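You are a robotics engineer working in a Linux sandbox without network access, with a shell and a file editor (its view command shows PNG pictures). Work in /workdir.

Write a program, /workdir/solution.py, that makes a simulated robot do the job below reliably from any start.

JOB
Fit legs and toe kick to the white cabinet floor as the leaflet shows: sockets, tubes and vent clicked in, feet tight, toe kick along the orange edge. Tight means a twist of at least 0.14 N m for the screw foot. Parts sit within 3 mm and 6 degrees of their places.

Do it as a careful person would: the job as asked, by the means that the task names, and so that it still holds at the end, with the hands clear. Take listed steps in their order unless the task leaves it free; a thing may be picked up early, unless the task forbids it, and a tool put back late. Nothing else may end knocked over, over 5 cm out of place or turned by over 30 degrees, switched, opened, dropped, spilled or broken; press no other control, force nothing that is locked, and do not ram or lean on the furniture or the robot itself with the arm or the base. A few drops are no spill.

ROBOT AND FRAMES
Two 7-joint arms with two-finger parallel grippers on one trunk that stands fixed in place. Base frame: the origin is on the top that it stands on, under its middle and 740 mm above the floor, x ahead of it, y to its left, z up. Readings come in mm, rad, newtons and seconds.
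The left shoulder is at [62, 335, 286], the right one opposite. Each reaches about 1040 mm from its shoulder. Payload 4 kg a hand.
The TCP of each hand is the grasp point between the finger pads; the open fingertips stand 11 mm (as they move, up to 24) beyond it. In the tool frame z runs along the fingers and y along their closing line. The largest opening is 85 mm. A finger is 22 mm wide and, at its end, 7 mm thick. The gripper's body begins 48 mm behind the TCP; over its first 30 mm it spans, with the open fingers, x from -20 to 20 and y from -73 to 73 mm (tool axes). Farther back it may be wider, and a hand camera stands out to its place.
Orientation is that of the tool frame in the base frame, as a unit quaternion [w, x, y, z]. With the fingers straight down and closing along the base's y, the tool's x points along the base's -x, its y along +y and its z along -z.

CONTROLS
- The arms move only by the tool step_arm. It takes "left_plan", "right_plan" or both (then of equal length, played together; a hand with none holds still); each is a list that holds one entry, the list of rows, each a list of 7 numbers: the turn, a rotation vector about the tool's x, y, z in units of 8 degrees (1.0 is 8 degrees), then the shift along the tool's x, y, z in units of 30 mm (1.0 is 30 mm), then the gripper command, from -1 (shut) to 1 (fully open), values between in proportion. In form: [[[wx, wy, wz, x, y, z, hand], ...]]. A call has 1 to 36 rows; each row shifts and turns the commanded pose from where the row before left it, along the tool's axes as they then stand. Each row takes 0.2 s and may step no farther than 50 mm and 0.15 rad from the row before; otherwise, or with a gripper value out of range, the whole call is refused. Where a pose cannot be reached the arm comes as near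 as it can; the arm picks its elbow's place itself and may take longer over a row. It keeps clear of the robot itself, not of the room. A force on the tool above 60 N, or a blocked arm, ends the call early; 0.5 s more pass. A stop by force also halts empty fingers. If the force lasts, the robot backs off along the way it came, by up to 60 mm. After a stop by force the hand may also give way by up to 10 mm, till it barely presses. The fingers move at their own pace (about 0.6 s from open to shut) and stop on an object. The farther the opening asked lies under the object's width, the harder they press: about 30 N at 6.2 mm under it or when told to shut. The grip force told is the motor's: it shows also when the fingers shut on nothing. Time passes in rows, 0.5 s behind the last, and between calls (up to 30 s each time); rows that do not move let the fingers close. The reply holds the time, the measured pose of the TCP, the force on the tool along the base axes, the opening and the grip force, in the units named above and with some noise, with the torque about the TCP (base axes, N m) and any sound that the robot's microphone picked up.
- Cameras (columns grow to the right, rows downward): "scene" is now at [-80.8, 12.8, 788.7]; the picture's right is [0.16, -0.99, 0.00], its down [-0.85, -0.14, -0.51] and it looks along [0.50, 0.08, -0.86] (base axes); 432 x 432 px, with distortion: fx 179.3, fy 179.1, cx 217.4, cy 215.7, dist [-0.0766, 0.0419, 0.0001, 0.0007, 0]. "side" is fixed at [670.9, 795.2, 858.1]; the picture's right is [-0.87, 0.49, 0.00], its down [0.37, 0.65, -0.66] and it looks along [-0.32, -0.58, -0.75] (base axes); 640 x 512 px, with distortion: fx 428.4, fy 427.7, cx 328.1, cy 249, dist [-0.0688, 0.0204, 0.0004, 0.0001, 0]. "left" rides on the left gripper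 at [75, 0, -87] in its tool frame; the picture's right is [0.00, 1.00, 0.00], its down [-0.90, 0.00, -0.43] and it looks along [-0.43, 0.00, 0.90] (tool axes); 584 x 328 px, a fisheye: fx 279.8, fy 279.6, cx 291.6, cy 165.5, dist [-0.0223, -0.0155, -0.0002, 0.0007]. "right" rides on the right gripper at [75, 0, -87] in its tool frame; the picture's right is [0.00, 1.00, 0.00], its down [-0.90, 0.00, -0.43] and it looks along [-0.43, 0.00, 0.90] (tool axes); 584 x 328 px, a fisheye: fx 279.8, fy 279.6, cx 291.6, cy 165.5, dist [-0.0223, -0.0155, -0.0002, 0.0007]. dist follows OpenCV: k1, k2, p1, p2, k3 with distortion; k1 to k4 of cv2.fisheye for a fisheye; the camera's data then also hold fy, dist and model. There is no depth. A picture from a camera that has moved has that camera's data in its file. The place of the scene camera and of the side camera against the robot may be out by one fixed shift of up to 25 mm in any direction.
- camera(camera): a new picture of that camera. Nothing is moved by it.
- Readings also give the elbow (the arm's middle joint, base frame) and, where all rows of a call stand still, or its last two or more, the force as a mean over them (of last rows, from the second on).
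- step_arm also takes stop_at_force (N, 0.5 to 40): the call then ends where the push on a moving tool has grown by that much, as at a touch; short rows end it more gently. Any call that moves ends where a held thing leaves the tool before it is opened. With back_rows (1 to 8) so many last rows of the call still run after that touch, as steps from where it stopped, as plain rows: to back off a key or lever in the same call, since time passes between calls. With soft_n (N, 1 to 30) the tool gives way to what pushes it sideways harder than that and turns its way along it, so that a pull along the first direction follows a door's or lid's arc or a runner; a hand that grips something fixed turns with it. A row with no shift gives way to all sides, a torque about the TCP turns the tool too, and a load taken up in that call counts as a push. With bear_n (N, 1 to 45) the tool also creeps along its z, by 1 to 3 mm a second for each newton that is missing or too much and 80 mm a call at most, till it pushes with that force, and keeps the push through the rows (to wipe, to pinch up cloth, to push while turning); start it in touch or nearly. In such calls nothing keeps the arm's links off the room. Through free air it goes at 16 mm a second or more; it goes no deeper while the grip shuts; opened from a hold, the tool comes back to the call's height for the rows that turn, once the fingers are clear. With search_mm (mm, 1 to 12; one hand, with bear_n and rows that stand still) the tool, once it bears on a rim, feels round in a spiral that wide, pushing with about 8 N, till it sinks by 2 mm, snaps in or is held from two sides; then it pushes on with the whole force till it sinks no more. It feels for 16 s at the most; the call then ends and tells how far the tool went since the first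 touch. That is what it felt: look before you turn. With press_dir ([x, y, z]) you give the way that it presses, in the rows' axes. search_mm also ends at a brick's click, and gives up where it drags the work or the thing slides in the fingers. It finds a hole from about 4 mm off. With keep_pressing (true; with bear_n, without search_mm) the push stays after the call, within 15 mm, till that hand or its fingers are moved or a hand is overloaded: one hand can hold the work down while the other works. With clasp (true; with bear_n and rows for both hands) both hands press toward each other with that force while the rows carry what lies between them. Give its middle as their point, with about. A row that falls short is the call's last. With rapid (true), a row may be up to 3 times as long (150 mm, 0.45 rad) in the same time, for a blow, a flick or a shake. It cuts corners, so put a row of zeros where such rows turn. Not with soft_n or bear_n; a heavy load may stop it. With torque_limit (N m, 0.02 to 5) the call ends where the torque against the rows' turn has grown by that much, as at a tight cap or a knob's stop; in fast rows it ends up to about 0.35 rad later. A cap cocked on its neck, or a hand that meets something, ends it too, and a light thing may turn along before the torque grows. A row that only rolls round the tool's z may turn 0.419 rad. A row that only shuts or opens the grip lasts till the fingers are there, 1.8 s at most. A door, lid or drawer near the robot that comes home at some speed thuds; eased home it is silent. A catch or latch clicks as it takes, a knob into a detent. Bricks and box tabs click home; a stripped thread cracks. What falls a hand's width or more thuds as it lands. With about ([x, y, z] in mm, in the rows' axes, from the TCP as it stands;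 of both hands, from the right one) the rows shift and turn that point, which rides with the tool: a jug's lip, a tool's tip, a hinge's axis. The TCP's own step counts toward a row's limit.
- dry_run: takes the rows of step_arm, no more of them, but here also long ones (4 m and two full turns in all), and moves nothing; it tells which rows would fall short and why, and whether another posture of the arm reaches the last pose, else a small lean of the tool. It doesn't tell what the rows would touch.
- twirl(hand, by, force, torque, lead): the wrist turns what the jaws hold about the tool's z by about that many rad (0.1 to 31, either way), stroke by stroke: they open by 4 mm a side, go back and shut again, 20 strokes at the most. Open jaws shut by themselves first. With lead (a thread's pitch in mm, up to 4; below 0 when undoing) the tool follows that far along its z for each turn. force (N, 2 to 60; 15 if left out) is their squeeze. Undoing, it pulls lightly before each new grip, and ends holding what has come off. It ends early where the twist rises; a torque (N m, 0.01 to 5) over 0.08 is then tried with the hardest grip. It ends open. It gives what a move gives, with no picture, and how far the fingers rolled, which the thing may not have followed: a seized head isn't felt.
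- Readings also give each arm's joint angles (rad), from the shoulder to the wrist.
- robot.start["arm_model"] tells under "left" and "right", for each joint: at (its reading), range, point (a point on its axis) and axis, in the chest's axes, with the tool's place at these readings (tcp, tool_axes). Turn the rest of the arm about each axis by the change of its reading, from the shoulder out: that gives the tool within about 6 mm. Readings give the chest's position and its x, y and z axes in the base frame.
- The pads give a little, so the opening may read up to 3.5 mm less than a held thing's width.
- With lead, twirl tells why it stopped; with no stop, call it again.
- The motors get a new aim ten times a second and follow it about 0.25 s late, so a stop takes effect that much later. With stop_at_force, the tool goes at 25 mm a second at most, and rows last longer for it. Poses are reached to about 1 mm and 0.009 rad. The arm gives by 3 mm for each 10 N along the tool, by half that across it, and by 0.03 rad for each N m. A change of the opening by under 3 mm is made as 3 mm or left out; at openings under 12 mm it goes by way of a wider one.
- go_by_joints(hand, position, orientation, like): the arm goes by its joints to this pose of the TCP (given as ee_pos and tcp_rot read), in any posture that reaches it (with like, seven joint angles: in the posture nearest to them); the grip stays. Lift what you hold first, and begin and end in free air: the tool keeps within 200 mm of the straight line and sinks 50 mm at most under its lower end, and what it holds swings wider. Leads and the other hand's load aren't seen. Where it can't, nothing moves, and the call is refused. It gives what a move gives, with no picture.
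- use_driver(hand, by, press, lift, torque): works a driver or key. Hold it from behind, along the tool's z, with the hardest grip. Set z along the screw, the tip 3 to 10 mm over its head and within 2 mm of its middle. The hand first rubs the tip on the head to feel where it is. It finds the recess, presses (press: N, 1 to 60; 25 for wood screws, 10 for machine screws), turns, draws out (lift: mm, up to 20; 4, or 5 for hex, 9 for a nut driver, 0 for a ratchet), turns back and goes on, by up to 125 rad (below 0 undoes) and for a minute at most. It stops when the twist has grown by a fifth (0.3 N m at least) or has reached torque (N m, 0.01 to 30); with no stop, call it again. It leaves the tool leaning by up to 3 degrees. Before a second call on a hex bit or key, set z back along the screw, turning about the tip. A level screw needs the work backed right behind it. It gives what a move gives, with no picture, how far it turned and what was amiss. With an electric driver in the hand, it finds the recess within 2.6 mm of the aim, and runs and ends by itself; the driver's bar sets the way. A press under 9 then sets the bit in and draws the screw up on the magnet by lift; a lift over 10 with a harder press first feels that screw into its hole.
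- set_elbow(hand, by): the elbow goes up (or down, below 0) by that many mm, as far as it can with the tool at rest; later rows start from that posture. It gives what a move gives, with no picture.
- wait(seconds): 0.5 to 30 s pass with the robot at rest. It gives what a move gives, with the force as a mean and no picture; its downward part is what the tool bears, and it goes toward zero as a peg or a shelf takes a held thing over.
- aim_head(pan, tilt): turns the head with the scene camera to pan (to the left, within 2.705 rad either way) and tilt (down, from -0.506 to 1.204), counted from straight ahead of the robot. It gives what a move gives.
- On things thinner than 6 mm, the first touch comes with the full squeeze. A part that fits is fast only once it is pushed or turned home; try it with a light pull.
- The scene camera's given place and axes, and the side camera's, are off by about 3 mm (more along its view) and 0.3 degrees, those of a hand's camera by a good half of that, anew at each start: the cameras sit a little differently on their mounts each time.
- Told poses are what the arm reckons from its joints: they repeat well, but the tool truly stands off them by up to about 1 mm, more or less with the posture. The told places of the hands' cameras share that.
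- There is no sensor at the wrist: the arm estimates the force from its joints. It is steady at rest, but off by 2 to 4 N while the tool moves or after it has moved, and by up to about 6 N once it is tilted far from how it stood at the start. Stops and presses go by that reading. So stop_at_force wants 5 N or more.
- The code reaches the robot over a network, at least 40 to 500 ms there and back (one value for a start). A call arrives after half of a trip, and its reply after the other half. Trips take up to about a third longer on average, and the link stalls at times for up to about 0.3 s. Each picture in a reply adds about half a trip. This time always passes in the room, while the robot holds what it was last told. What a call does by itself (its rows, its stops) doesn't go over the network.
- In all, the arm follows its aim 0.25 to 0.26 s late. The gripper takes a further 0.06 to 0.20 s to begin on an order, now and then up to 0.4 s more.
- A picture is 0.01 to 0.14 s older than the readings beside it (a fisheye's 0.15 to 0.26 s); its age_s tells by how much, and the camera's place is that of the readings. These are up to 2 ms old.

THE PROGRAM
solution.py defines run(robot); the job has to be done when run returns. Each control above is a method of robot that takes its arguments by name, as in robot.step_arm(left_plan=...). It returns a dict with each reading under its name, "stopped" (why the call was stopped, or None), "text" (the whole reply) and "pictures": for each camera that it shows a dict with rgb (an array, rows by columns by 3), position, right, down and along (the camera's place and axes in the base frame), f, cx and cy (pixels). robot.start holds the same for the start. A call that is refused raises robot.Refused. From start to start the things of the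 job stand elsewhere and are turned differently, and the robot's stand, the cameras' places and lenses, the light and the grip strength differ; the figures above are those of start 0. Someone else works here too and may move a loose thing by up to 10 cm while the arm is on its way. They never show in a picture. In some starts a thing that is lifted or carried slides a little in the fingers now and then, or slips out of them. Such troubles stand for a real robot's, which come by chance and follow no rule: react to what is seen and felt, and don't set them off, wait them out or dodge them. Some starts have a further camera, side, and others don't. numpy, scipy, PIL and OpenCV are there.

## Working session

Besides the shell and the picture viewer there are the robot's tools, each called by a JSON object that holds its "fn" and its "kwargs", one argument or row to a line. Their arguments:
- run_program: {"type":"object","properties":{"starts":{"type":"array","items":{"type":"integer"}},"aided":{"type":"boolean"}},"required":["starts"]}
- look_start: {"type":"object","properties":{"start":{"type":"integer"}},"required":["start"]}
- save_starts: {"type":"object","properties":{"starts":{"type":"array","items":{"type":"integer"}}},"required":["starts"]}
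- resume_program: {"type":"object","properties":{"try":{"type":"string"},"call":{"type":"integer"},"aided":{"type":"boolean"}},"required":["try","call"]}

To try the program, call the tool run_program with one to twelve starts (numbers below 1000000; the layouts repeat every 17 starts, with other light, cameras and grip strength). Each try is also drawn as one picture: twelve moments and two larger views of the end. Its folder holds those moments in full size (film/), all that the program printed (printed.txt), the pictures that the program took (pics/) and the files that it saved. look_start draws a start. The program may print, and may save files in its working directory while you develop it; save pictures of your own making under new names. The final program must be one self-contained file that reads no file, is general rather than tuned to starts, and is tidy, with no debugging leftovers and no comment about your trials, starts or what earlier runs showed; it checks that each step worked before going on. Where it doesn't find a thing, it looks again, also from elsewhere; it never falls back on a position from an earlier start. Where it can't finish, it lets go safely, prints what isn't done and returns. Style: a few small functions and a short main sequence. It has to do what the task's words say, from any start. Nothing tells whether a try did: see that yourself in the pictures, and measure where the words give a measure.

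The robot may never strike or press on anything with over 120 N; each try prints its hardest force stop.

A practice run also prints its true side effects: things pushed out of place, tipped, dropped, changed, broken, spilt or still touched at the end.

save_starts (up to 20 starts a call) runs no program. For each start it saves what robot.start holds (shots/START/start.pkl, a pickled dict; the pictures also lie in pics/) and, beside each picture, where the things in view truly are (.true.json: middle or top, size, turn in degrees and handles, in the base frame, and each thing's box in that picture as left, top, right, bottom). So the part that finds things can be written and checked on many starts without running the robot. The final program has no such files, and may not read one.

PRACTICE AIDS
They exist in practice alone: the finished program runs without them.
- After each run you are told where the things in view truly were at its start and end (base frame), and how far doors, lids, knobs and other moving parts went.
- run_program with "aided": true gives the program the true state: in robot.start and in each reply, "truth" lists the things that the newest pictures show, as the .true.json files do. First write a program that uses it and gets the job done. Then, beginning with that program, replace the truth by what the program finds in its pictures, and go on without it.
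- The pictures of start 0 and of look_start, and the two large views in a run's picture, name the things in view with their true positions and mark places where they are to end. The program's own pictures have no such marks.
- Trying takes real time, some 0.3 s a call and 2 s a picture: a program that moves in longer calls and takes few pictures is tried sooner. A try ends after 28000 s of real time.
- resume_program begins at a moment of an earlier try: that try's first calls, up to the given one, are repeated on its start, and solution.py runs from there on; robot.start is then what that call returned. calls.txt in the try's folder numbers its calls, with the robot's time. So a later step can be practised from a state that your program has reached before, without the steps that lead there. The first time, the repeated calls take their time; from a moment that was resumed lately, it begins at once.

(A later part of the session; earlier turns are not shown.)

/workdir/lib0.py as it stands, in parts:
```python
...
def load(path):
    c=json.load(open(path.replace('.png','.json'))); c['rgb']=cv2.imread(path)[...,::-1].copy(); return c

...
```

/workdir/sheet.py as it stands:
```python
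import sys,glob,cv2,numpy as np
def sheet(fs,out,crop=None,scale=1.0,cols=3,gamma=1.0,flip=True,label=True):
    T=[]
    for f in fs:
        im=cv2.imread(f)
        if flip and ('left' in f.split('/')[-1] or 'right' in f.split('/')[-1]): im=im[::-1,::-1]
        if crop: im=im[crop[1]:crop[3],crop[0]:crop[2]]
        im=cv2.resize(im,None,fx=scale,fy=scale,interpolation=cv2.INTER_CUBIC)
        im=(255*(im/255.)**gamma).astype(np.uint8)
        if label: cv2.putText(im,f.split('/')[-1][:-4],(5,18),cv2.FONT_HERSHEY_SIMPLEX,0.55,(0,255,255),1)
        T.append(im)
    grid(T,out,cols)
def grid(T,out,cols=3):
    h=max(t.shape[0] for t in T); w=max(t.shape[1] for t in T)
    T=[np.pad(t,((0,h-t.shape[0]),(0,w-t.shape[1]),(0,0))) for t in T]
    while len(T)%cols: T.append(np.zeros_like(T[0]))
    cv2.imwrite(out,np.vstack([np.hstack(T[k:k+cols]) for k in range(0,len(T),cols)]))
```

```bash
cd /workdir; cat src/g_job.py src/x_log.py src/x_exp.py
```

```text
# ---------------------------------------------------------------- the workplace

CAMERA = frame(75, 0, -87, pitch=-25.4)     # about where a hand's camera sits in the tool frame; it looks along z
COUNTS = {BOARD: 1, SOCKET: 4, CLIP: 2, TUBE: 4, FOOT: 4, VENT: 1}
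SURVEY = {"left": [(570, 170), (330, 170), (90, 170), (90, 510), (330, 510), (570, 510)],
          "right": [(90, -510), (330, -510), (570, -510), (570, -170), (330, -170), (90, -170)]}


class Workplace:
    """What is known of the table, and the moves that keep clear of all that is on it."""

    def __init__(self, controls):
        self.robot = Robot(controls)
        self.corrections = {hand: np.eye(4) for hand in HANDS}
        self.panel = None
        self.loose = []
        self.fitted = []        # (kind, pose in the cabinet floor's frame)
        cells = Relief.cells()
        self.fixed = np.where((abs(cells[..., 1]) < 30) & (cells[..., 0] < 22), 900, 0).astype(np.float32)
        for arm in self.robot.arms.values():
            self.fixed[norm(cells - arm.points[0, :2], axis=-1) < 49] = arm.shoulder[2] + 55
        self.fixed = Relief(self.fixed, [Thing(Kind("mast", MAST[:2], []), np.eye(4))]).heights
        self.clutter = np.full(Relief.SHAPE, 110, np.float32)      # heights to reckon with until the table is seen
        self.leaflet = np.where(cells[..., 0] > 470, 295, 0).astype(np.float32)
        self.parks = {hand: arm.reach(frame(*arm.shoulder[:2] * [3, 1.8], 340, pitch=180)[None])[0][0]
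                      for hand, arm in self.robot.arms.items()}

    def fitted_things(self):
        return [Thing(kind, self.panel @ pose) for kind, pose in self.fitted]

    def relief(self, without=None):
        things = [] if self.panel is None else [Thing(PANEL, self.panel), *self.fitted_things(), *self.loose]
        return Relief(np.max([self.fixed, self.clutter, self.leaflet], axis=0), [it for it in things if it is not without])

    def arms(self, hands=HANDS):
        """Each arm, with the spine of the other one when that is parked."""
        arms = self.robot.arms
        return {hand: (arms[hand], arms[other(hand)].spine(self.parks[other(hand)])) for hand in hands}

    def travel(self, hand, posture, load=None):
        """Take the hand to the posture along a free path. load: points of what it holds, in the tool frame."""
        robot = self.robot
        cloud = gripper_points(round(robot.width(hand)), 6.0)
        cloud = cloud if load is None else np.vstack([cloud, load])
        neighbour = robot.arms[other(hand)].spine(robot.angles(other(hand)))
        path = plan_path(robot.arms[hand], robot.angles(hand), posture, self.relief(), cloud, neighbour)
        if path is None:
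            raise Trouble("no free way for the arm")
        for waypoint in path:
            stopped = robot.swing(hand, waypoint)
            if stopped:
                raise Trouble(f"the arm stopped on its way: {stopped}")

    def park(self, hand):
        posture = np.r_[self.parks[hand][:6], np.clip(self.robot.angles(hand)[6], -2.8, 2.8)]
        arm = self.robot.arms[hand]
        if norm(arm.spine(posture) - arm.spine(self.robot.angles(hand)), axis=1).max() > 60:
            self.travel(hand, posture)

    def look(self, hand):
        robot = self.robot
        robot.call("wait", seconds=0.5)
        robot.call("camera", camera=hand)
        view = View(robot.reading["pictures"][hand], hand, robot_clouds(robot), self.panel)
        view.pose = view.pose @ self.corrections[hand]
        return view

    def look_from(self, hand, tools, penalties=0.0):
        """A view from the nearest of these tool poses that the hand can take, or None."""
        robot, relief = self.robot, self.relief()
        arm, neighbour = robot.arms[hand], robot.arms[other(hand)].spine(robot.angles(other(hand)))
        postures, good = arm.reach(tools)
        good &= links_clear(arm, postures, relief, neighbour) & (relief.clearance(tools, gripper_points(85, 6.0)) > 15)
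        if not good.any():
            return None
        self.travel(hand, postures[np.where(good, abs(postures - robot.angles(hand)).max(1) + penalties, np.inf).argmin()])
        return self.look(hand)

    def look_down(self, hand, x, y, height):
        """A view of the table from straight above, with the picture's long side across it if possible."""
        yaws, tilts, rises = lattice(np.arange(0, 360, 20), (8, -8), (0, 35, 70)).reshape(-1, 3).T
        tools = np.array([frame(x, y, height + rise, yaw, 180 + tilt) @ inv(CAMERA)
                          for yaw, tilt, rise in zip(yaws, tilts, rises)])
        return self.look_from(hand, tools, 2 * abs(np.sin(np.radians(yaws))) + (tilts < 0) + rises / 30)

    def survey(self):
        """Look over the whole table and take stock of the cabinet floor, the loose parts and all else."""
        views = []
        for hand in HANDS:
            self.park(other(hand))
            views += filter(None, [self.look_down(hand, x, y, 470) for x, y in SURVEY[hand]])
        if self.panel is None:
            found = Search(views, None).find(PANEL, 3)
            if not found or found[0][0] < 0.9:
                raise Trouble("the cabinet floor was not found")
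            self.panel = orange_side_first(views, found[0][1].pose)
            self.take_stock(views)
            self.calibrate_cameras(views)
        else:
            self.take_stock(views)

    def take_stock(self, views):
        for view in views:
            view.lay_panel(self.panel)
        bare, cells = bare_cells(views, self.panel), Relief.cells()
        table, leaflet = table_and_leaflet(bare | footprint(Thing(PANEL, self.panel), cells, 12))
        search = Search(views, self.panel)
        barred = sample((leaflet | ~table).astype(np.float32), (search.cells - Relief.CORNER)[..., ::-1] / Relief.CELL) > 0
        wanted = {kind: count - [k for k, _ in self.fitted].count(kind) for kind, count in COUNTS.items()}
        found = [entry for kind, count in wanted.items() if count
                 for entry in search.find(kind, count + 2, barred, 0.25 if self.loose else None)]
        self.loose = []
        for merit, thing in sorted(found, key=lambda entry: -entry[0]):
            if merit > 0.7 and wanted[thing.kind] and self.has_room(thing):
                wanted[thing.kind] -= 1
                self.loose.append(thing)
        for thing in [Thing(PANEL, self.panel), *self.loose]:
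            bare |= footprint(thing, cells, 10)
        self.clutter = 29 * cv2.morphologyEx((~bare).astype(np.float32), cv2.MORPH_OPEN, disc(3))
        slope = np.minimum(10 + 1.85 * Relief.CELL * np.cumsum(leaflet, axis=0), 300) * leaflet
        self.leaflet = slope.astype(np.float32)

    def has_room(self, thing, instead_of=None):
        return not any(overlap(thing, it) for it in self.loose + self.fitted_things() if it is not instead_of)

    def calibrate_cameras(self, far_views):
        """Correct the told poses of both cameras by close views of the cabinet floor from opposite sides."""
        views = []
        for hand in reversed(HANDS):
            self.park(other(hand))
            for heading in (0, 180):
                turns, rises = lattice((0, -20, 20), (0, 40, 80)).reshape(-1, 2).T
                tools = np.array([self.panel @ frame(0, 0, 130 + rise, heading + turn, 180)
                                  for turn, rise in zip(turns, rises)])
                views += filter(None, [self.look_from(hand, tools, abs(turns) / 20 + rises / 20)])
        views += best_views(far_views, Thing(PANEL, self.panel), 4)
        self.panel, self.corrections = calibrate(views, self.panel)

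    def assembly(self):
        """The cabinet floor with what is fitted to it, as one thing."""
        solids = PANEL.solids + [solid.moved(pose) for kind, pose in self.fitted for solid in kind.solids]
        return Thing(Kind("cabinet floor", solids, []), self.panel)

    def follow_panel(self, view):
        """Correct the cabinet floor's pose by this view; returns how far it has moved."""
        before = self.panel
        for spread in ((1.5, 1.5, 0.5), (12, 12, 4)):
            pose, share = fit_resting([view], self.assembly(), spread)
            if share > 0.45:
                self.panel = pose
                return norm(apply(pose, PANEL_FACE) - apply(before, PANEL_FACE), axis=1).max()
        raise Trouble("the cabinet floor is not where it was")

    def find_near(self, views, kind, place, radius, instead_of=None):
        """The part of this kind that the views show near the place and that is not known yet, or None."""
        search = Search(views, self.panel, place[:2] - radius, place[:2] + radius)
        barred = Relief(self.leaflet, []).height(search.cells) > 0
        for merit, thing in search.find(kind, 4, barred, 0.15):
            if merit > 0.9 and self.has_room(thing, instead_of):
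                return thing
        return None

    def check_around(self, view, target):
        """Correct the target's pose by this close view, and follow any part near it that has been moved."""
        self.clutter[bare_cells([view], self.panel)] = 0
        for thing in list(self.loose):
            if thing is target:
                pose, share = fit_resting([view], thing)
                if share > 0.5:
                    thing.pose = pose
                    continue
            else:
                classes = sample(view.classes, view.project(apply(thing.pose, thing.kind.points))[None])[0].mean(0)
                if norm(thing.middle - view.eye) > 330 or classes[3] < 0.6 or classes[0] < 0.6 * classes[3]:
                    continue
            again = self.find_near([view], thing.kind, thing.middle, 150, thing)
            if again is None:
                self.loose.remove(thing)
            else:
                thing.pose = again.pose


# ---------------------------------------------------------------- the job

Grasp = namedtuple("Grasp", "cost thing hand hold width posture may_fit")
SEATS = {SOCKET: 7.0, CLIP: 18.0, TUBE: 26.5, FOOT: 70.0, BOARD: 21.7, VENT: 71.7}     # the height of each when fitted


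class Fitter(Workplace):
    """Carries the parts to their places, setting them down in between where one grasp will not do."""

    def __init__(self, controls):
        super().__init__(controls)
        self.grasp = None       # by which a part is held
        self.hand = HANDS[0]    # the one at work

    def free_places(self, kind):
        if kind is CLIP:
            places = [frame(x, y, SEATS[kind], 180) for x, y in LEGS if x < 0]
        elif kind in (BOARD, VENT):
            places = [frame(-97.5, 0, SEATS[kind])]
        else:
            places = [frame(x, y, SEATS[kind]) for x, y in LEGS]
        return [place for place in places
                if not any(k is kind and norm((pose - place)[:2, 3]) < 10 for k, pose in self.fitted)]

    def stopovers(self, kind, relief):
        """Resting poses on free ground within reach of both arms, and what speaks against each."""
        cells = Relief.cells()
        reach = np.array([norm(cells - arm.shoulder[:2], axis=-1) for arm in self.robot.arms.values()])
        ground = (relief.heights == support_under(self.panel, cells)) & (relief.heights == 0)
        room = Relief.CELL * cv2.distanceTransform(ground.astype(np.uint8), cv2.DIST_L2, 5)
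        room[(reach.min(0) < 260) | (reach.max(0) > 680)] = 0
        size, spots = norm(kind.points - kind.middle, axis=1).max(), []
        if relief.height(level_points(self.panel[:2, 3] + (size + 10) * np.array(SIGNS + [(0, 0)]), 0)).max() <= PANEL_TOP:
            spots.append((*self.panel[:2, 3], PANEL_TOP))
        while len(spots) < 2 and room.max() > size + 25:
            spot = cells[np.unravel_index(room.argmax(), room.shape)]
            spots.append((*spot, 0))
            room[norm(cells - spot, axis=-1) < 150] = 0
        ways = [(frame(*spot, yaw) @ rest, 0.8 * unusual) for spot in spots
                for rest, (_, _, unusual) in zip(kind.rests, kind.leans) for yaw in kind.yaws(rest, 45)]
        return [pose for pose, _ in ways], np.array([cost for _, cost in ways])

    def outlook(self, kind, relief, with_stopovers):
        """Poses to take the part to, the cost that is left from each, and that left from each grasp of each hand."""
        places = [self.panel @ place for place in self.free_places(kind)]
        stops, drawbacks = self.stopovers(kind, relief) if with_stopovers else ([], np.zeros(0))
        holds, widths, grasp_costs = kind.grasps
        costs = {hand: found.costs.min(2) for hand, found in options(kind, places + stops, relief, self.arms()).items()}
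        for table in costs.values():
            table[:len(places), ~may_fit_with(kind, holds, widths)] = np.inf
        left = np.r_[np.zeros(len(places)), np.full(len(stops), np.inf)]
        for _ in range(4):
            onward = {hand: grasp_costs + (table + left[:, None]).min(0) for hand, table in costs.items()}
            again = np.min([(costs[hand] + onward[hand]).min(1) for hand in HANDS], axis=0)
            left[len(places):] = 1.8 + drawbacks + again[len(places):]
        return places + stops, left, onward

    def best_grasp(self, thing, with_stopovers):
        relief, kind = self.relief(thing), thing.kind
        onward, grasps = self.outlook(kind, relief, with_stopovers)[2], []
        holds, widths, _ = kind.grasps
        for hand, found in options(kind, [thing.pose], relief, self.arms()).items():
            moves = abs(found.postures[0] - self.robot.angles(hand)).max(-1)
            costs = found.costs[0] + onward[hand][:, None] + 0.08 * moves + 0.4 * (hand != self.hand)
            i, spin = np.unravel_index(costs.argmin(), costs.shape)
            grasps.append(Grasp(costs[i, spin], thing, hand, inv(thing.pose) @ found.tools[0, i, spin], widths[i],
                                found.postures[0, i, spin], may_fit_with(kind, holds, widths)[i]))
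        return min(grasps, key=lambda grasp: grasp.cost)

    def choose(self, kind):
        """The best grasp on any loose part of this kind."""
        things = [thing for thing in self.loose if thing.kind is kind]
        for with_stopovers in (False, True):
            best = min((self.best_grasp(thing, with_stopovers) for thing in things), key=lambda grasp: grasp.cost)
            if best.cost < (np.inf if with_stopovers else 3.0):
                return best
        raise Trouble(f"no way to grasp a {kind.name}")

    def pick(self, kind):
        """Go to a loose part, look again and take it, unless the look calls for another plan."""
        robot = self.robot
        if not any(thing.kind is kind for thing in self.loose):
            self.survey()
            return
        grasp = self.choose(kind)
        thing, hand = grasp.thing, grasp.hand
        self.park(other(hand))
        self.hand = hand
        robot.grip(hand, opening_for(grasp.width))
        self.travel(hand, grasp.posture)
        planned = thing.pose
        self.check_around(self.look(hand), thing)
        if thing not in self.loose or abs(thing.pose - planned)[:3].max() > 8 or norm(turn_of(inv(planned) @ thing.pose)) > 0.15:
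            return
        tool = thing.pose @ grasp.hold
        if np.isinf(tool_costs(tool[None], np.array([grasp.width]), self.relief(thing))[0]):
            return
        robot.move(hand, (hover_over(tool) + tool) / 2)
        if robot.move(hand, tool, 6, stop_at_force=12):
            raise Trouble(f"the fingers met something on their way to the {kind.name}")
        robot.grip(hand, 0)
        if abs(robot.width(hand) - grasp.width) > 5:
            raise Trouble(f"the {kind.name} is not between the fingers")
        self.loose.remove(thing)
        self.grasp = grasp._replace(hold=inv(thing.pose) @ robot.pose(hand), width=robot.width(hand))
        if robot.nudge(hand, z=12, stride=6) or robot.move(hand, hover_over(tool), 15):
            raise Trouble(f"the {kind.name} did not come up")
        self.look_in_hand(self.look(hand), first=True)

    def look_in_hand(self, view, first=False):
        """Correct the hold by the view, for the part may have slid."""
        kind, hold, tool = self.grasp.thing.kind, self.grasp.hold, self.robot.pose(self.hand)
        hold, share = fit_held(view, kind, tool, hold, (1.5, 1, 2.5, 2, 0.01 if first and kind is SOCKET else 2))
        if first and kind is SOCKET:
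            hold = frame(yaw=-peg_turn(view, tool @ inv(hold))) @ hold
            hold, share = fit_held(view, kind, tool, hold, (0.5, 0.5, 0.5, 1, 2))
        self.grasp = self.grasp._replace(hold=hold)

    def destination(self):
        """Where to take the held part: its pose there, the arm's posture over it, and whether that is its place."""
        grasp, relief = self.grasp, self.relief()
        kind, count = grasp.thing.kind, len(self.free_places(grasp.thing.kind))
        for with_stopovers in (False, True)[not grasp.may_fit:]:
            poses, left, _ = self.outlook(kind, relief, with_stopovers)
            held = (grasp.hold[None], np.array([round(grasp.width)]), None)
            found = options(kind, poses, relief, self.arms([self.hand]), held)[self.hand]
            moves = abs(found.postures[:, 0] - self.robot.angles(self.hand)).max(-1)
            costs = found.costs[:, 0] + left[:, None] + 0.08 * moves
            costs[:count] += 0 if grasp.may_fit else np.inf
            if kind is SOCKET:
                costs[:count, np.arange(24) % 6 > 0] = np.inf
            i, spin = np.unravel_index(costs.argmin(), costs.shape)
            if np.isfinite(costs[i, spin]):
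                return found.tools[i, 0, spin] @ inv(grasp.hold), found.postures[i, 0, spin], i < count
        raise Trouble(f"no place to take the {kind.name} to")

    def put(self):
        """Take the held part to its place and fit it, or set it down for a better grasp."""
        robot, hand, kind = self.robot, self.hand, self.grasp.thing.kind
        pose, posture, final = self.destination()
        self.travel(hand, posture, apply(inv(self.grasp.hold), kind.points[::3]))
        view = self.look(hand)
        self.look_in_hand(view)
        if not final:
            robot.move(hand, shifted(pose @ self.grasp.hold, z=15))
            robot.move(hand, shifted(pose @ self.grasp.hold, z=-0.3), 3, stop_at_force=8)
            self.let_go()
            self.loose.append(Thing(kind, pose))
            return
        place = inv(self.panel) @ pose
        view.hide(apply(robot.pose(hand) @ inv(self.grasp.hold), kind.points))
        if self.follow_panel(view) > 10:
            return
        self.seat(kind, self.panel @ place)
        self.fitted.append((kind, min(self.free_places(kind), key=lambda free: norm((free - place)[:2, 3]))))

    def let_go(self):
        robot, hand = self.robot, self.hand
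        robot.grip(hand, opening_for(self.grasp.width))
        self.grasp = None
        robot.move(hand, hover_over(robot.pose(hand)), 15)


# ---- DEV LOGGING
import pickle,time,sys,zlib,base64,traceback
_F=open('log.txt','w'); _N=[0]; _J=[None]; _TR={}
def L(*a): print(*a,file=_F,flush=True)
def V(a,n=1): return '('+','.join('%.*f'%(n,x) for x in a)+')'
def PD(T): return V(T[:3,3])+V(np.degrees(turn_of(T)))
_KN={'cabinet floor':PANEL,'leg socket':SOCKET,'toe kick clip':CLIP,'leg tube':TUBE,'screw foot':FOOT,'toe kick board':BOARD,'air vent':VENT}
_call=Robot.call
def _c(s,control,**a):
    _N[0]+=1; t=time.time()
    try: r=getattr(s.controls,control)(**a)
    except s.controls.Refused as e: L(_N[0],control,'REFUSED',e); raise
    s.reading={**s.reading,**r}; s.clicks+=any(w in str(r.get('heard')) for w in('snap','click'))
    h=a.get('hand') or a.get('camera') or ('left' if 'left_plan' in a else 'right' if 'right_plan' in a else _J[0].hand); R=s.reading
    ex={k:v for k,v in r.items() if not k.startswith(('left_','right_','chest','head')) and k not in('text','pictures','time_s','truth') and v is not None}
    o={k:v for k,v in a.items() if k not in('left_plan','right_plan','hand','camera','position','orientation','like','seconds')}
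    if control=='camera':
        _TR['t']=r.get('truth') or []; _TR['n']=_N[0]; L(_N[0],'cam',h)
        _TR.setdefault('cams',{})[_N[0]]={k:v for k,v in R.items() if k not in('pictures','text','arm_model')}
    elif control!='wait' or ex: L(_N[0],'%.0f'%R['time_s'],control[:4],h[0],V(R[h+'_ee_pos']),'F'+V(R[h+'_ft_force'],0),'w%.1f'%R[h+'_width'],o or '',str(ex)[:330] if ex else '')
    return r['stopped']
Robot.call=_c
def truth_near(kind,p):
    c=[(norm(np.array(t['centre'])-p),t) for t in _TR.get('t',[]) if _KN.get(t['name']) is kind]
    if not c: return ''
    d,t=min(c,key=lambda x:x[0]); return ' T%s y%s t%s'%(V(p-t['centre']),t['yaw'],t['tilt']) if d<40 else ''
def desc(t): return '%s%s yaw%.1f up%.2f'%(t.kind.name,V(t.middle),np.degrees(np.arctan2(t.pose[1,0],t.pose[0,0])),t.pose[2,2])+truth_near(t.kind,t.middle)
def wrap(o,n,f):
    g=getattr(o,n) if not isinstance(o,dict) else o[n]
    def w(*a,**k):
        t=time.time(); r=g(*a,**k); m=f(r,*a,**k)
        if m: L('  .',n,m,'[%.0fs]'%(time.time()-t) if time.time()-t>3 else '')
        return r
    setattr(o,n,w) if not isinstance(o,dict) else o.__setitem__(n,w)
G=globals()
wrap(G,'fit_held',lambda r,v,k,tool,hold,sp:'%.2f d%s %s'%(r[1],PD(inv(r[0])@hold),desc(Thing(k,tool@inv(r[0])))))
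wrap(G,'peg_turn',lambda r,*a:str(r))
wrap(G,'fit_resting',lambda r,vs,t,*a:sys._getframe(2).f_code.co_name!='find' and '%.2f d%s %s'%(r[1],V((r[0]-t.pose)[:3,3]),desc(Thing(PANEL if t.kind.name==PANEL.name else t.kind,r[0]))))
wrap(G,'calibrate',lambda r,vs,p:'%d %s L%s R%s'%(len(vs),PD(r[0]),PD(r[1]['left']),PD(r[1]['right'])))
wrap(Search,'find',lambda r,s,k,*a:k.name+' '+' '.join('%.2f(%d,%d,%d)'%(m,*t.middle[:2],round(10*t.pose[2,2])) for m,t in r[:7]))
wrap(Workplace,'take_stock',lambda r,s,v:'; '.join('%s%s'%(t.kind.name[:4],V(t.middle,0)) for t in s.loose))
wrap(Fitter,'choose',lambda r,s,k:'%.1f %s %s fit=%s w%.0f toolz%s hold%s'%(r.cost,r.hand,desc(r.thing),r.may_fit,r.width,V((r.thing.pose@r.hold)[:3,2],2),V(r.hold[:3,3],0)))
wrap(Fitter,'destination',lambda r,s:'%s final=%s q%s'%(desc(Thing(s.grasp.thing.kind,r[0])),r[2],V(r[1])))
_ti=Trouble.__init__
def _t(s,*a): _ti(s,*a); L('  !! TROUBLE',*a)
Trouble.__init__=_t
_KS=[PANEL,SOCKET,CLIP,TUBE,FOOT,BOARD,VENT]
def snapshot(j):
    th=lambda t:(_KS.index(t.kind),t.pose)
    S={k:v for k,v in vars(j).items() if k not in('robot','loose','fitted','grasp','fixed')}
    S.update(loose=[th(t) for t in j.loose],fitted=[(_KS.index(k),p) for k,p in j.fitted],grasp=j.grasp and tuple(j.grasp._replace(thing=th(j.grasp.thing))),opening=dict(j.robot.opening),start={k:v for k,v in _TR['start'].items() if k!='pictures'},n=_N[0])
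    open('state_%d.pk'%_N[0],'wb').write(zlib.compress(pickle.dumps(S))); L('  . state',_N[0])
def restore(robot,blob):
    S=pickle.loads(zlib.decompress(base64.b64decode(blob))); now=robot.start
    class C:
        start=S.pop('start')
    j=Fitter(C); j.robot.controls=robot; j.robot.reading={**C.start,**now}; j.robot.opening=S.pop('opening'); _N[0]=S.pop('n'); _TR['start']=C.start
    th=lambda t:Thing(_KS[t[0]],t[1])
    vars(j).update(S); j.loose=[th(t) for t in j.loose]; j.fitted=[(_KS[k],p) for k,p in j.fitted]
    if j.grasp: j.grasp=Grasp(*j.grasp); j.grasp=j.grasp._replace(thing=th(j.grasp.thing))
    _J[0]=j; return j
_fi=Fitter.__init__
def _f(s,c): _fi(s,c); _J[0]=s; _TR['start']=c.start
Fitter.__init__=_f
for _n in ('pick','put'):
    def _mk(g):
        def w(s,*a,**k): snapshot(s); return g(s,*a,**k)
        return w
    setattr(Fitter,_n,_mk(getattr(Fitter,_n)))
def finish(): pickle.dump(_TR.get('cams'),open('cams.pk','wb'))

def _seat(self,kind,pose):
    robot,hand=self.robot,self.hand; goal=pose@self.grasp.hold; L('  . goal',V(goal[:3,3]))
    robot.move(hand,shifted(goal,z=15)); robot.move(hand,shifted(goal,z=14))
    robot.move(hand,shifted(goal,z=-4),2,stop_at_force=10)
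    gap=robot.pose(hand)[2,3]-goal[2,3]; L('  . gap %.1f'%gap)
    if gap>5:
        down=robot.pose(hand)[:3,:3].T@[0,0,-1.]
        robot.rows(hand,np.zeros((3,6)),bear_n=12,search_mm=3,press_dir=down.tolist())
    robot.nudge(hand,z=-12,stride=2,stop_at_force=28)
    L('  . gap %.1f'%(robot.pose(hand)[2,3]-goal[2,3]),'clicks',robot.clicks)
    robot.nudge(hand,z=5)
    self.let_go(); self.look(hand)
Fitter.seat=_seat
def run(robot):
    j=Fitter(robot)
    try:
        for h in HANDS: j.robot.nudge(h,z=max(0,350-j.robot.pose(h)[2,3]),stride=40)
        j.survey()
        for i in range(12):
            if not j.free_places(SOCKET): break
            j.put() if j.grasp else j.pick(SOCKET)
        snapshot(j)
    except Exception: L(traceback.format_exc())
    finish()
```

```bash
cd /workdir; cat dev.py t_plan.py; ls runs runs/012_start0; cat runs/012_start0/log.txt | cut -c1-220 | tail -120
```

```text
import os,json,glob,re,sys,pickle,numpy as np,cv2
src=''.join(open(f).read() for f in sorted(glob.glob('/workdir/src/[a-h]_*.py')))
open('/workdir/core.py','w').write(src)
from core import *
np.set_printoptions(precision=2,suppress=True,linewidth=170)
CAM=np.eye(4); CAM[:3,:3]=np.array([[0,1,0],[-0.9034,0,-0.4288],[-0.4288,0,0.9034]]).T; CAM[:3,3]=75,0,-87
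def loadview(f,width=85):
    c=json.load(open(f[:-4]+'.json')); c['rgb']=cv2.imread(f)[...,::-1].copy()
    v=View(c,'left' if 'left' in f else 'right',[]); v.tool=v.pose@inv(CAM); v.name=f
    v.hidden=[apply(v.tool,c) for c in finger_clouds(width)]+[s.skin(20) for s in MAST]+[Round(50,0,0,345,ROBOT,60,y).skin(30) for y in (-330,330)]
    return v
def overlay(v,items,half=None,scale=4,gamma=0.7,mask=True,centre=None,dots=True):
    im=(255*(v.picture['rgb'][...,::-1]/255.)**gamma).astype(np.uint8)
    k,p=items[0]; uv=v.project(apply(p,k.points)); c=(uv.min(0)+uv.max(0))/2 if centre is None else np.array(centre)
    if half is None: half=int(np.ptp(uv,axis=0).max()/2+12); scale=200/half
    M=np.array([[scale,0,scale*(half-c[0])],[0,scale,scale*(half-c[1])]]); n=int(2*half*scale)
    o=cv2.warpAffine(im,M,(n,n),flags=cv2.INTER_CUBIC)
    if mask:
        m=cv2.warpAffine(v.free,M,(n,n)); cs,_=cv2.findContours((m>0.5).astype(np.uint8),cv2.RETR_LIST,cv2.CHAIN_APPROX_NONE); cv2.drawContours(o,cs,-1,(255,128,0),1)
    for k,p in items if dots else []:
        pts=outline(v,k,p)[0]
        for u in v.project(apply(p,pts))@M[:,:2].T+M[:,2]: cv2.circle(o,(int(round(u[0]*16)),int(round(u[1]*16))),20,(0,0,255),-1,cv2.LINE_AA,4)
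    return o
def label(o,t): cv2.putText(o,t,(3,14),cv2.FONT_HERSHEY_SIMPLEX,0.45,(0,255,255),1); return o
from sheet import grid
KN={'cabinet floor':PANEL,'leg socket':SOCKET,'toe kick clip':CLIP,'leg tube':TUBE,'screw foot':FOOT,'toe kick board':BOARD}
def truething(t):
    k=KN.get(t['name'],VENT); x,y,z=t['centre']; yaw=t['yaw']; z0=t['foot_top_z'][0]; h=t['foot_top_z'][1]-z0
    if k is TUBE: r=k.rests[1 if h<40 else 0]
    elif k is VENT: r=k.rests[1 if h<30 else 0]
    else: r=k.rests[0]
    return Thing(k,frame(x,y,z0,yaw+{PANEL:90,BOARD:90,VENT:90,CLIP:-90}.get(k,0))@r)
def truths(i):
    from truth import things
    return [truething(t) for t in things(i)]
from dev import *
import time
for k in (SOCKET,CLIP,TUBE,FOOT,BOARD,VENT):
    t=time.time(); G=k.grasps; print(k.name,len(G[0]),may_fit_with(k,*G[:2]).sum(),'%.1f'%(time.time()-t),end='; ')
print()
class C: pass
SEAT={SOCKET:7,CLIP:18,TUBE:26.5,FOOT:85,BOARD:22,VENT:72}
def places(k):
    if k is CLIP: return [frame(x,y,18,180) for x,y in LEGS[:2]]
    if k in (BOARD,VENT): return [frame(-97.5,0,SEAT[k])]
    return [frame(x,y,SEAT[k]) for x,y in LEGS]
for i in range(17):
    c=C(); c.start=pickle.load(open(f'shots/{i}/start.pkl','rb')); W=Workplace(c); T=truths(i)
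    W.panel=[t for t in T if t.kind is PANEL][0].pose; W.loose=[t for t in T if t.kind is not PANEL]
    b=[t for t in T if t.kind is BOARD][0].middle; X0=515 if abs(b[0]-465)>3 else 465; cells=Relief.cells(); x,y=cells[...,0],cells[...,1]
    W.clutter=np.where((y>b[1]+160)&(y<b[1]+620),np.clip((x-X0-15)*1.8,0,300),0).astype(np.float32)
    W.clutter[(abs(x-X0+115)<65)&(abs(y-b[1]+15)<75)|(abs(x-X0)<25)&(abs(y-b[1])<135)]=30
    out=[]; t0=time.time()
    for k in (SOCKET,CLIP,TUBE,FOOT,BOARD):
        R=W.relief(); O=options(k,[W.panel@p for p in places(k)],R,W.arms()); ok=may_fit_with(k,*k.grasps[:2])
        fin={h:np.where(ok,O[h].costs.min(2),np.inf) for h in HANDS}
        s=k.name[0].upper()+':'+''.join('%s'%('b' if all(np.isfinite(fin[h][j]).any() for h in HANDS) else 'l' if np.isfinite(fin['left'][j]).any() else 'r' if np.isfinite(fin['right'][j]).any() else '!') for j in range(len(places(k))))
        for t in [t for t in W.loose if t.kind is k]:
            P=options(k,[t.pose],W.relief(t),W.arms()); pk={h:P[h].costs.min(2)[0]+k.grasps[2] for h in HANDS}
            d=min((pk[h]+fin[h].min(0)).min() for h in HANDS); a=min(pk[h].min() for h in HANDS)
            s+=' %.1f'%d if np.isfinite(d) else ' (%.1f)'%a if np.isfinite(a) else ' NONE(%d,%d)'%tuple(t.middle[:2])
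        W.loose=[t for t in W.loose if t.kind is not k]; W.fitted+=[(k,p) for p in places(k)]; out.append(s)
    print(i,' | '.join(out),'%.0fs'%(time.time()-t0))
runs:
002_start0
003_start0
004_start0
005_start7
006_start0
007_start0
008_start0
009_start0
010_start0
010_start10
010_start3
010_start4
011_start0
011_start12
011_start6
012_start0

runs/012_start0:
calls.txt
cams.pk
film
film.png
log.txt
pics
printed.txt
solution.py
state_106.pk
state_117.pk
state_130.pk
state_143.pk
state_156.pk
state_56.pk
state_69.pk
state_82.pk
state_93.pk
  . state 69
  . destination socket(276.0,263.0,25.5) yaw7.6 up1.00 final=True q(1.2,0.9,0.0,1.0,-0.0,1.2,1.8) 
70 186 go_b r (276.5,262.5,119.1) F(1,-1,-0) w42.4  
72 cam right
  . fit_held 0.48 d(-0.7,-0.3,2.1)(-0.0,0.2,0.6) socket(276.7,262.4,93.3) yaw6.7 up1.00 T(0.7,-0.6,-0.7) y-1.0 t2 
  . fit_resting 1.00 d(0.4,-0.3,0.0) cabinet floor(351.5,146.6,9.0) yaw7.7 up1.00 T(1.5,-0.4,0.0) y-82.0 t0 
  . goal (275.8,262.9,51.6)
73 189 step r (275.6,262.8,66.0) F(2,-1,-0) w42.4  {"right joints allow a turn about the tool's z of": [5.411, -1.571]}
74 190 step r (275.4,262.9,66.3) F(1,-1,-1) w42.4  {"right joints allow a turn about the tool's z of": [5.411, -1.571]}
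75 192 step r (275.5,263.3,62.0) F(0,-1,1) w42.4 {'stop_at_force': 10} {'stopped': "stopped in row 7 (right hand): the force on the tool changed by as much as was asked; the commanded pose now lies on the row's line, as 
  . gap 10.4
76 199 step r (267.8,266.6,61.6) F(-0,-3,10) w42.4 {'bear_n': 12, 'search_mm': 3, 'press_dir': [-0.030253591877227284, -0.004429840379883291, 0.9995324390397418]} {"right joints allow a turn about the tool's z of": [5.41
77 201 step r (268.0,267.1,61.6) F(-2,-9,27) w42.4 {'stop_at_force': 28} {"right joints allow a turn about the tool's z of": [5.411, -1.571]}
  . gap 10.0 clicks 0
78 202 step r (268.0,267.1,61.6) F(-1,-6,20) w42.4  {"right joints allow a turn about the tool's z of": [5.411, -1.571]}
79 204 step r (268.1,267.0,61.4) F(1,-1,-1) w56.4  {"right joints allow a turn about the tool's z of": [5.411, -1.571]}
80 206 step r (267.7,264.9,118.2) F(1,-1,1) w56.4  {"right joints allow a turn about the tool's z of": [5.411, -1.571]}
82 cam right
  . state 82
  . choose 0.6 right socket(161.4,333.0,18.5) yaw0.0 up1.00 T(-0.6,-2.0,-0.5) y75.0 t0 fit=True w42 toolz(-0.26,0.00,-0.97) hold(4,0,45) 
83 210 step r (267.7,265.2,118.4) F(1,-1,2) w56.4  {"right joints allow a turn about the tool's z of": [5.411, -1.571]}
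84 220 go_b r (165.3,333.1,114.7) F(2,-2,0) w56.4  
86 cam right
  . fit_resting 0.62 d(1.4,2.2,-0.0) socket(162.8,335.3,18.5) yaw0.0 up1.00 T(0.8,0.3,-0.5) y75.0 t0 
87 224 step r (166.3,335.0,80.1) F(1,-0,-0) w56.4  {"right joints allow a turn about the tool's z of": [1.047, -1.047]}
88 226 step r (166.9,334.6,45.1) F(2,-2,0) w56.4 {'stop_at_force': 12} {"right joints allow a turn about the tool's z of": [1.047, -1.047]}
89 228 step r (167.0,334.7,45.5) F(2,-2,0) w42.8  {"right joints allow a turn about the tool's z of": [1.92, -2.618]}
90 230 step r (167.4,335.4,57.7) F(2,-0,0) w42.8  {"right joints allow a turn about the tool's z of": [1.92, -2.618]}
91 232 step r (167.3,334.8,114.9) F(2,-1,-1) w42.8  {"right joints allow a turn about the tool's z of": [1.92, -2.618]}
93 cam right
  . fit_held 0.57 d(-0.5,0.8,0.1)(0.0,-0.2,0.0) socket(162.5,334.5,87.6) yaw-0.1 up1.00 T(0.5,-0.5,-0.4) y75.0 t1 
  . peg_turn 74.0 
  . fit_held 0.87 d(-0.0,-0.1,-0.1)(-0.2,0.1,-0.7) socket(162.5,334.5,87.6) yaw74.6 up1.00 T(0.5,-0.5,-0.4) y75.0 t1 
  . state 93
  . destination socket(393.3,278.3,25.5) yaw7.7 up1.00 final=True q(1.0,1.0,0.0,0.9,-0.2,1.1,-2.0) 
94 237 go_b r (395.6,274.0,122.6) F(1,0,-1) w42.8  
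96 cam right
  . fit_held 0.71 d(-0.1,-0.4,0.2)(-0.0,-0.8,-0.1) socket(393.6,278.8,95.2) yaw7.8 up1.00 T(0.6,-0.2,0.2) y8.0 t0 
  . fit_resting 0.46 d(-0.5,-0.0,-0.0) cabinet floor(351.0,146.6,9.0) yaw7.7 up1.00 T(1.0,-0.4,0.0) y-82.0 t0 
  . goal (394.3,273.8,52.5)
97 241 step r (394.3,274.0,67.6) F(2,-1,-0) w42.8  {"right joints allow a turn about the tool's z of": [1.222, -5.585]}
98 242 step r (393.8,274.0,66.8) F(1,-2,0) w42.8  {"right joints allow a turn about the tool's z of": [1.222, -5.585]}
99 245 step r (394.4,274.4,57.6) F(1,-0,1) w42.8 {'stop_at_force': 10} {'stopped': "stopped in row 10 (right hand): the force on the tool changed by as much as was asked; the commanded pose now lies on the row's line, as
  . gap 5.1
100 256 step r (398.6,271.3,52.5) F(0,1,0) w42.8 {'bear_n': 12, 'search_mm': 3, 'press_dir': [0.24546818958561023, 0.004331579836755861, 0.9693949686880372]} {'stopped': 'stopped in row 3 (right hand): it sank and bears 
101 258 step r (398.8,271.3,52.4) F(-4,-6,16) w42.8 {'stop_at_force': 28} {"right joints allow a turn about the tool's z of": [1.222, -5.76]}
  . gap -0.1 clicks 1
102 260 step r (398.8,271.3,52.4) F(-2,-3,10) w42.8  {"right joints allow a turn about the tool's z of": [1.222, -5.76]}
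103 261 step r (398.8,271.2,52.2) F(0,1,-0) w56.8  {"right joints allow a turn about the tool's z of": [1.222, -5.76]}
104 263 step r (397.8,271.1,115.7) F(1,-0,-0) w56.8  {"right joints allow a turn about the tool's z of": [1.222, -5.76]}
106 cam right
  . state 106
  . choose 0.4 right socket(259.0,415.5,18.5) yaw0.0 up1.00 T(2.0,-0.5,-0.5) y129.0 t0 fit=True w42 toolz(-0.07,0.25,-0.97) hold(1,-4,45) 
107 267 step r (397.8,270.8,115.4) F(1,-0,-0) w56.8  {"right joints allow a turn about the tool's z of": [1.222, -5.76]}
108 270 go_b r (259.9,411.6,114.9) F(-0,-1,0) w56.8  
110 cam right
  . fit_resting 0.74 d(-1.9,-0.3,0.0) socket(257.1,415.2,18.5) yaw0.0 up1.00 T(0.1,-0.8,-0.5) y129.0 t0 
111 273 step r (257.4,411.8,80.9) F(0,-1,1) w56.8  {"right joints allow a turn about the tool's z of": [0.524, -5.76]}
112 275 step r (258.6,410.6,43.3) F(0,-0,-0) w56.8 {'stop_at_force': 12} {"right joints allow a turn about the tool's z of": [0.698, -5.76]}
113 277 step r (258.8,410.9,45.0) F(-0,-1,1) w42.4  {"right joints allow a turn about the tool's z of": [0.698, -5.76]}
114 278 step r (258.9,411.1,56.8) F(1,-0,-1) w42.4  {"right joints allow a turn about the tool's z of": [0.698, -5.76]}
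115 280 step r (258.1,410.5,114.6) F(1,-0,-2) w42.4  {"right joints allow a turn about the tool's z of": [0.524, -5.76]}
117 cam right
  . fit_held 0.68 d(-0.4,-1.1,-0.0)(0.0,-1.1,0.0) socket(257.5,416.2,88.5) yaw0.2 up1.00 T(0.5,0.2,0.5) y129.0 t0 
  . peg_turn 40.0 
  . fit_held 0.74 d(0.0,0.1,-0.0)(0.2,0.1,0.9) socket(257.5,416.1,88.5) yaw39.3 up1.00 T(0.5,0.1,0.5) y129.0 t0 
  . state 117
  . destination socket(426.3,30.7,25.5) yaw7.7 up1.00 final=True q(0.7,0.6,0.1,1.8,-0.3,0.6,-2.3) 
118 287 go_b r (424.3,26.4,122.2) F(2,0,-0) w42.4  
120 cam right
  . fit_held 0.61 d(0.1,0.5,-0.3)(0.1,-0.7,0.5) socket(426.0,31.3,95.9) yaw7.3 up1.00 T(-0.0,0.3,0.9) y98.0 t1 
  . fit_resting 0.91 d(1.3,-1.7,0.0) cabinet floor(352.3,144.9,9.0) yaw6.3 up1.00 T(0.3,-0.1,0.0) y-84.0 t0 
  . goal (423.3,22.7,51.6)
121 291 step r (423.0,21.7,65.8) F(0,0,0) w42.4  {"right joints allow a turn about the tool's z of": [1.396, -6.283]}
122 292 step r (423.1,23.3,66.4) F(0,1,-0) w42.4  {"right joints allow a turn about the tool's z of": [1.396, -6.283]}
123 294 step r (423.4,23.0,61.9) F(0,0,-0) w42.4 {'stop_at_force': 10} {'stopped': "stopped in row 6 (right hand): the force on the tool changed by as much as was asked; the commanded pose now lies on the row's line, as 
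  . gap 10.3
124 311 step r (419.9,21.9,52.4) F(1,-2,0) w42.4 {'bear_n': 12, 'search_mm': 3, 'press_dir': [0.23651601059882565, -0.0044764357903126495, 0.9716172797213065]} {'stopped': 'stopped in row 3 (right hand): it sank and bear
125 313 step r (420.1,21.7,52.2) F(-5,-7,23) w42.4 {'stop_at_force': 28} {"right joints allow a turn about the tool's z of": [1.396, -6.283]}
  . gap 0.6 clicks 2
126 314 step r (420.1,21.7,52.2) F(-3,-4,13) w42.4  {"right joints allow a turn about the tool's z of": [1.396, -6.283]}
127 316 step r (420.2,21.7,52.2) F(1,-1,-0) w56.4  {"right joints allow a turn about the tool's z of": [1.396, -6.283]}
128 318 step r (417.8,22.3,115.7) F(1,0,0) w56.4  {"right joints allow a turn about the tool's z of": [1.396, -6.283]}
130 cam right
  . state 130
  . choose 1.7 left socket(138.7,434.9,18.5) yaw0.0 up1.00 T(2.7,-0.1,-0.5) y111.0 t0 fit=True w42 toolz(-0.25,-0.43,-0.87) hold(5,8,46) 
131 324 go_b r (473.8,-388.6,236.0) F(1,1,-1) w56.4  
132 327 go_b r (179.0,-604.0,340.2) F(1,-1,0) w56.4  
133 329 step l (179.9,603.9,340.2) F(1,0,-1) w56.4  {"left joints allow a turn about the tool's z of": [3.665, -2.269]}
134 332 go_b l (143.6,442.9,115.6) F(1,1,0) w56.4  
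136 cam left
  . fit_resting 0.66 d(-2.5,-1.1,-0.0) socket(136.2,433.8,18.5) yaw0.0 up1.00 T(0.2,-1.2,-0.5) y111.0 t0 
137 335 step l (140.3,441.4,81.0) F(2,1,1) w56.4  {"left joints allow a turn about the tool's z of": [5.061, -4.887]}
138 338 step l (140.3,441.4,44.9) F(2,0,-0) w56.4 {'stop_at_force': 12} {"left joints allow a turn about the tool's z of": [4.887, -4.887]}
139 340 step l (140.4,441.7,45.9) F(1,0,3) w42.8  {"left joints allow a turn about the tool's z of": [4.887, -4.887]}
140 341 step l (140.6,441.5,57.3) F(2,1,-1) w42.8  {"left joints allow a turn about the tool's z of": [4.887, -4.887]}
141 343 step l (140.4,442.0,116.3) F(1,1,-2) w42.8  {"left joints allow a turn about the tool's z of": [5.061, -4.712]}
143 cam left
  . fit_held 0.48 d(0.2,0.7,-0.6)(0.0,0.7,0.0) socket(136.9,434.3,88.7) yaw0.2 up1.00 T(0.9,-0.7,0.7) y110.0 t0 
  . peg_turn 18.0 
  . fit_held 0.73 d(-0.1,0.1,-0.0)(-0.0,-0.3,-0.0) socket(136.9,434.1,88.8) yaw18.2 up1.00 T(0.9,-0.9,0.8) y110.0 t0 
  . state 143
  . destination socket(307.5,14.2,25.5) yaw6.3 up1.00 final=True q(0.5,0.5,0.1,2.0,-0.7,0.9,-0.8) 
144 350 go_b l (312.6,21.3,122.3) F(-0,3,-1) w42.8  
146 cam left
  . fit_held 0.58 d(-2.0,-0.4,3.8)(-0.1,1.6,-0.1) socket(305.6,12.4,92.8) yaw6.6 up1.00 T(-1.4,-1.6,-2.2) y98.0 t1 
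  . fit_resting 0.83 d(-2.9,-0.7,-0.0) cabinet floor(349.4,144.2,9.0) yaw6.3 up1.00 T(0.4,0.2,0.0) y-84.0 t0 
  . goal (312.1,23.0,54.6)
147 354 step l (311.3,23.2,70.1) F(-1,1,0) w42.8  {"left joints allow a turn about the tool's z of": [5.585, -2.618]}
148 355 step l (312.4,23.1,68.6) F(-1,1,0) w42.8  {"left joints allow a turn about the tool's z of": [5.585, -2.793]}
149 357 step l (312.3,22.5,63.4) F(-1,1,1) w42.8 {'stop_at_force': 10} {'stopped': "stopped in row 6 (left hand): the force on the tool changed by as much as was asked; the commanded pose now lies on the row's line, as f
  . gap 8.8
150 363 step l (312.5,22.2,56.7) F(-0,1,0) w42.8 {'bear_n': 12, 'search_mm': 3, 'press_dir': [0.5327727834936189, -0.007864748701697066, 0.8462217835155988]} {'stopped': 'stopped in row 3 (left hand): it sank and bears a
151 365 step l (312.2,21.7,53.1) F(-2,4,21) w42.8 {'stop_at_force': 28} {"left joints allow a turn about the tool's z of": [5.411, -2.793]}
  . gap -1.5 clicks 2
152 366 step l (312.2,21.7,53.1) F(-1,2,10) w42.8  {"left joints allow a turn about the tool's z of": [5.411, -2.793]}
153 368 step l (312.1,21.7,53.0) F(-0,0,0) w56.8  {"left joints allow a turn about the tool's z of": [5.411, -2.793]}
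154 370 step l (312.9,21.6,120.0) F(1,1,-2) w56.8  {"left joints allow a turn about the tool's z of": [5.585, -2.618]}
156 cam left
  . state 156
```

View /workdir/start0/pics/000_side.png

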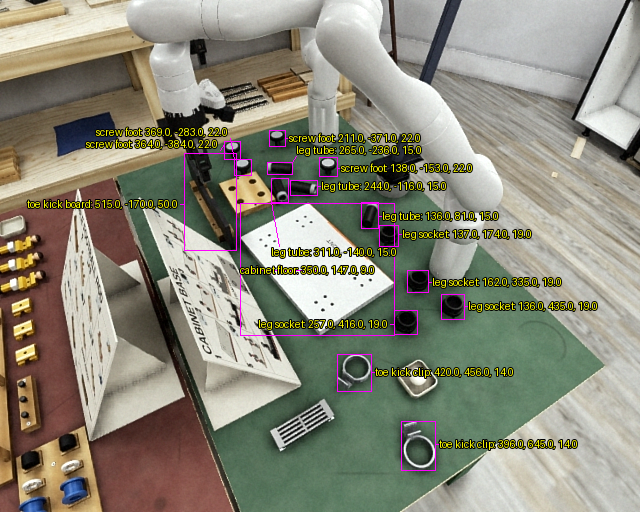

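```bash
cd /workdir; ls v | head -50; ls runs/012_start0/pics | head -40; cat sheet.py; grep -n "stopped in row" runs/012_start0/calls.txt | head -3; cat runs/012_start0/printed.txt | head -30; python3 - <<'E'
import json
t=json.load(open('shots/0/pics/000_side.true.json')) if __import__('os').path.exists('shots/0/pics/000_side.true.json') else None
print(str(t)[:1500])
E
```

```text
a.png
a0.png
a12.png
a6.png
b.png
cal0.pkl
sides0.png
sides1.png
sides2.png
000_left.json
000_left.png
000_right.json
000_right.png
000_scene.json
000_scene.png
000_side.json
000_side.png
007_left.json
007_left.png
011_left.json
011_left.png
015_left.json
015_left.png
019_left.json
019_left.png
023_left.json
023_left.png
027_left.json
027_left.png
032_right.json
032_right.png
036_right.json
036_right.png
040_right.json
040_right.png
044_right.json
044_right.png
048_right.json
048_right.png
052_right.json
052_right.png
059_right.json
059_right.png
063_right.json
063_right.png
070_left.json
070_left.png
074_left.json
074_left.png
import sys,glob,cv2,numpy as np
def sheet(fs,out,crop=None,scale=1.0,cols=3,gamma=1.0,flip=True,label=True):
    T=[]
    for f in fs:
        im=cv2.imread(f)
        if flip and ('left' in f.split('/')[-1] or 'right' in f.split('/')[-1]): im=im[::-1,::-1]
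        if crop: im=im[crop[1]:crop[3],crop[0]:crop[2]]
        im=cv2.resize(im,None,fx=scale,fy=scale,interpolation=cv2.INTER_CUBIC)
        im=(255*(im/255.)**gamma).astype(np.uint8)
        if label: cv2.putText(im,f.split('/')[-1][:-4],(5,18),cv2.FONT_HERSHEY_SIMPLEX,0.55,(0,255,255),1)
        T.append(im)
    grid(T,out,cols)
def grid(T,out,cols=3):
    h=max(t.shape[0] for t in T); w=max(t.shape[1] for t in T)
    T=[np.pad(t,((0,h-t.shape[0]),(0,w-t.shape[1]),(0,0))) for t in T]
    while len(T)%cols: T.append(np.zeros_like(T[0]))
    cv2.imwrite(out,np.vstack([np.hstack(T[k:k+cols]) for k in range(0,len(T),cols)]))
{'time_s': 0.0, 'things': [{'name': 'cabinet floor', 'centre': [350.0, 147.0, 9.0], 'size': [360.0, 226.0, 18.0], 'yaw': -82.0, 'tilt': 0, 'foot_top_z': [0.0, 18.0], 'box': [240, 203, 394, 335]}, {'name': 'toe kick clip', 'centre': [420.0, 456.0, 14.0], 'size': [57.0, 78.0, 28.0], 'yaw': 112.0, 'tilt': 0, 'foot_top_z': [0.0, 28.0], 'box': [337, 354, 371, 391]}, {'name': 'toe kick clip', 'centre': [396.0, 645.0, 14.0], 'size': [57.0, 78.0, 28.0], 'yaw': -13.0, 'tilt': 0, 'foot_top_z': [0.0, 28.0], 'box': [401, 421, 435, 470]}, {'name': 'toe kick board', 'centre': [515.0, -170.0, 50.0], 'size': [350.0, 12.0, 88.0], 'yaw': -90.0, 'tilt': 0, 'foot_top_z': [6.0, 94.0], 'box': [184, 153, 236, 250]}, {'name': 'leg socket', 'centre': [137.0, 174.0, 19.0], 'size': [48.0, 48.0, 37.0], 'yaw': -8.0, 'tilt': 0, 'foot_top_z': [0.0, 37.0], 'box': [379, 225, 398, 246]}, {'name': 'leg tube', 'centre': [265.0, -236.0, 15.0], 'size': [31.0, 31.0, 75.0], 'yaw': -38.0, 'tilt': 90, 'foot_top_z': [0.0, 31.0], 'box': [267, 162, 292, 174]}, {'name': 'screw foot', 'centre': [138.0, -153.0, 22.0], 'size': [49.0, 49.0, 43.0], 'yaw': 24.0, 'tilt': 0, 'foot_top_z': [0.0, 43.0], 'box':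 [319, 157, 337, 176]}, {'name': 'leg socket', 'centre': [136.0, 435.0, 19.0], 'size': [48.0, 48.0, 37.0], 'yaw': 111.0, 'tilt': 0, 'foot_top_z': [0.0, 37.0], 'box': [441, 294, 464, 319]}, {'name': 'leg tube', 'centre': [136.0, 81.0, 15.0], 'size': [31.0, 31.0, 75.0], 'yaw': -136.0, 'tilt': 90, 'foot_top_z': [0.0, 31.0], 'box
```

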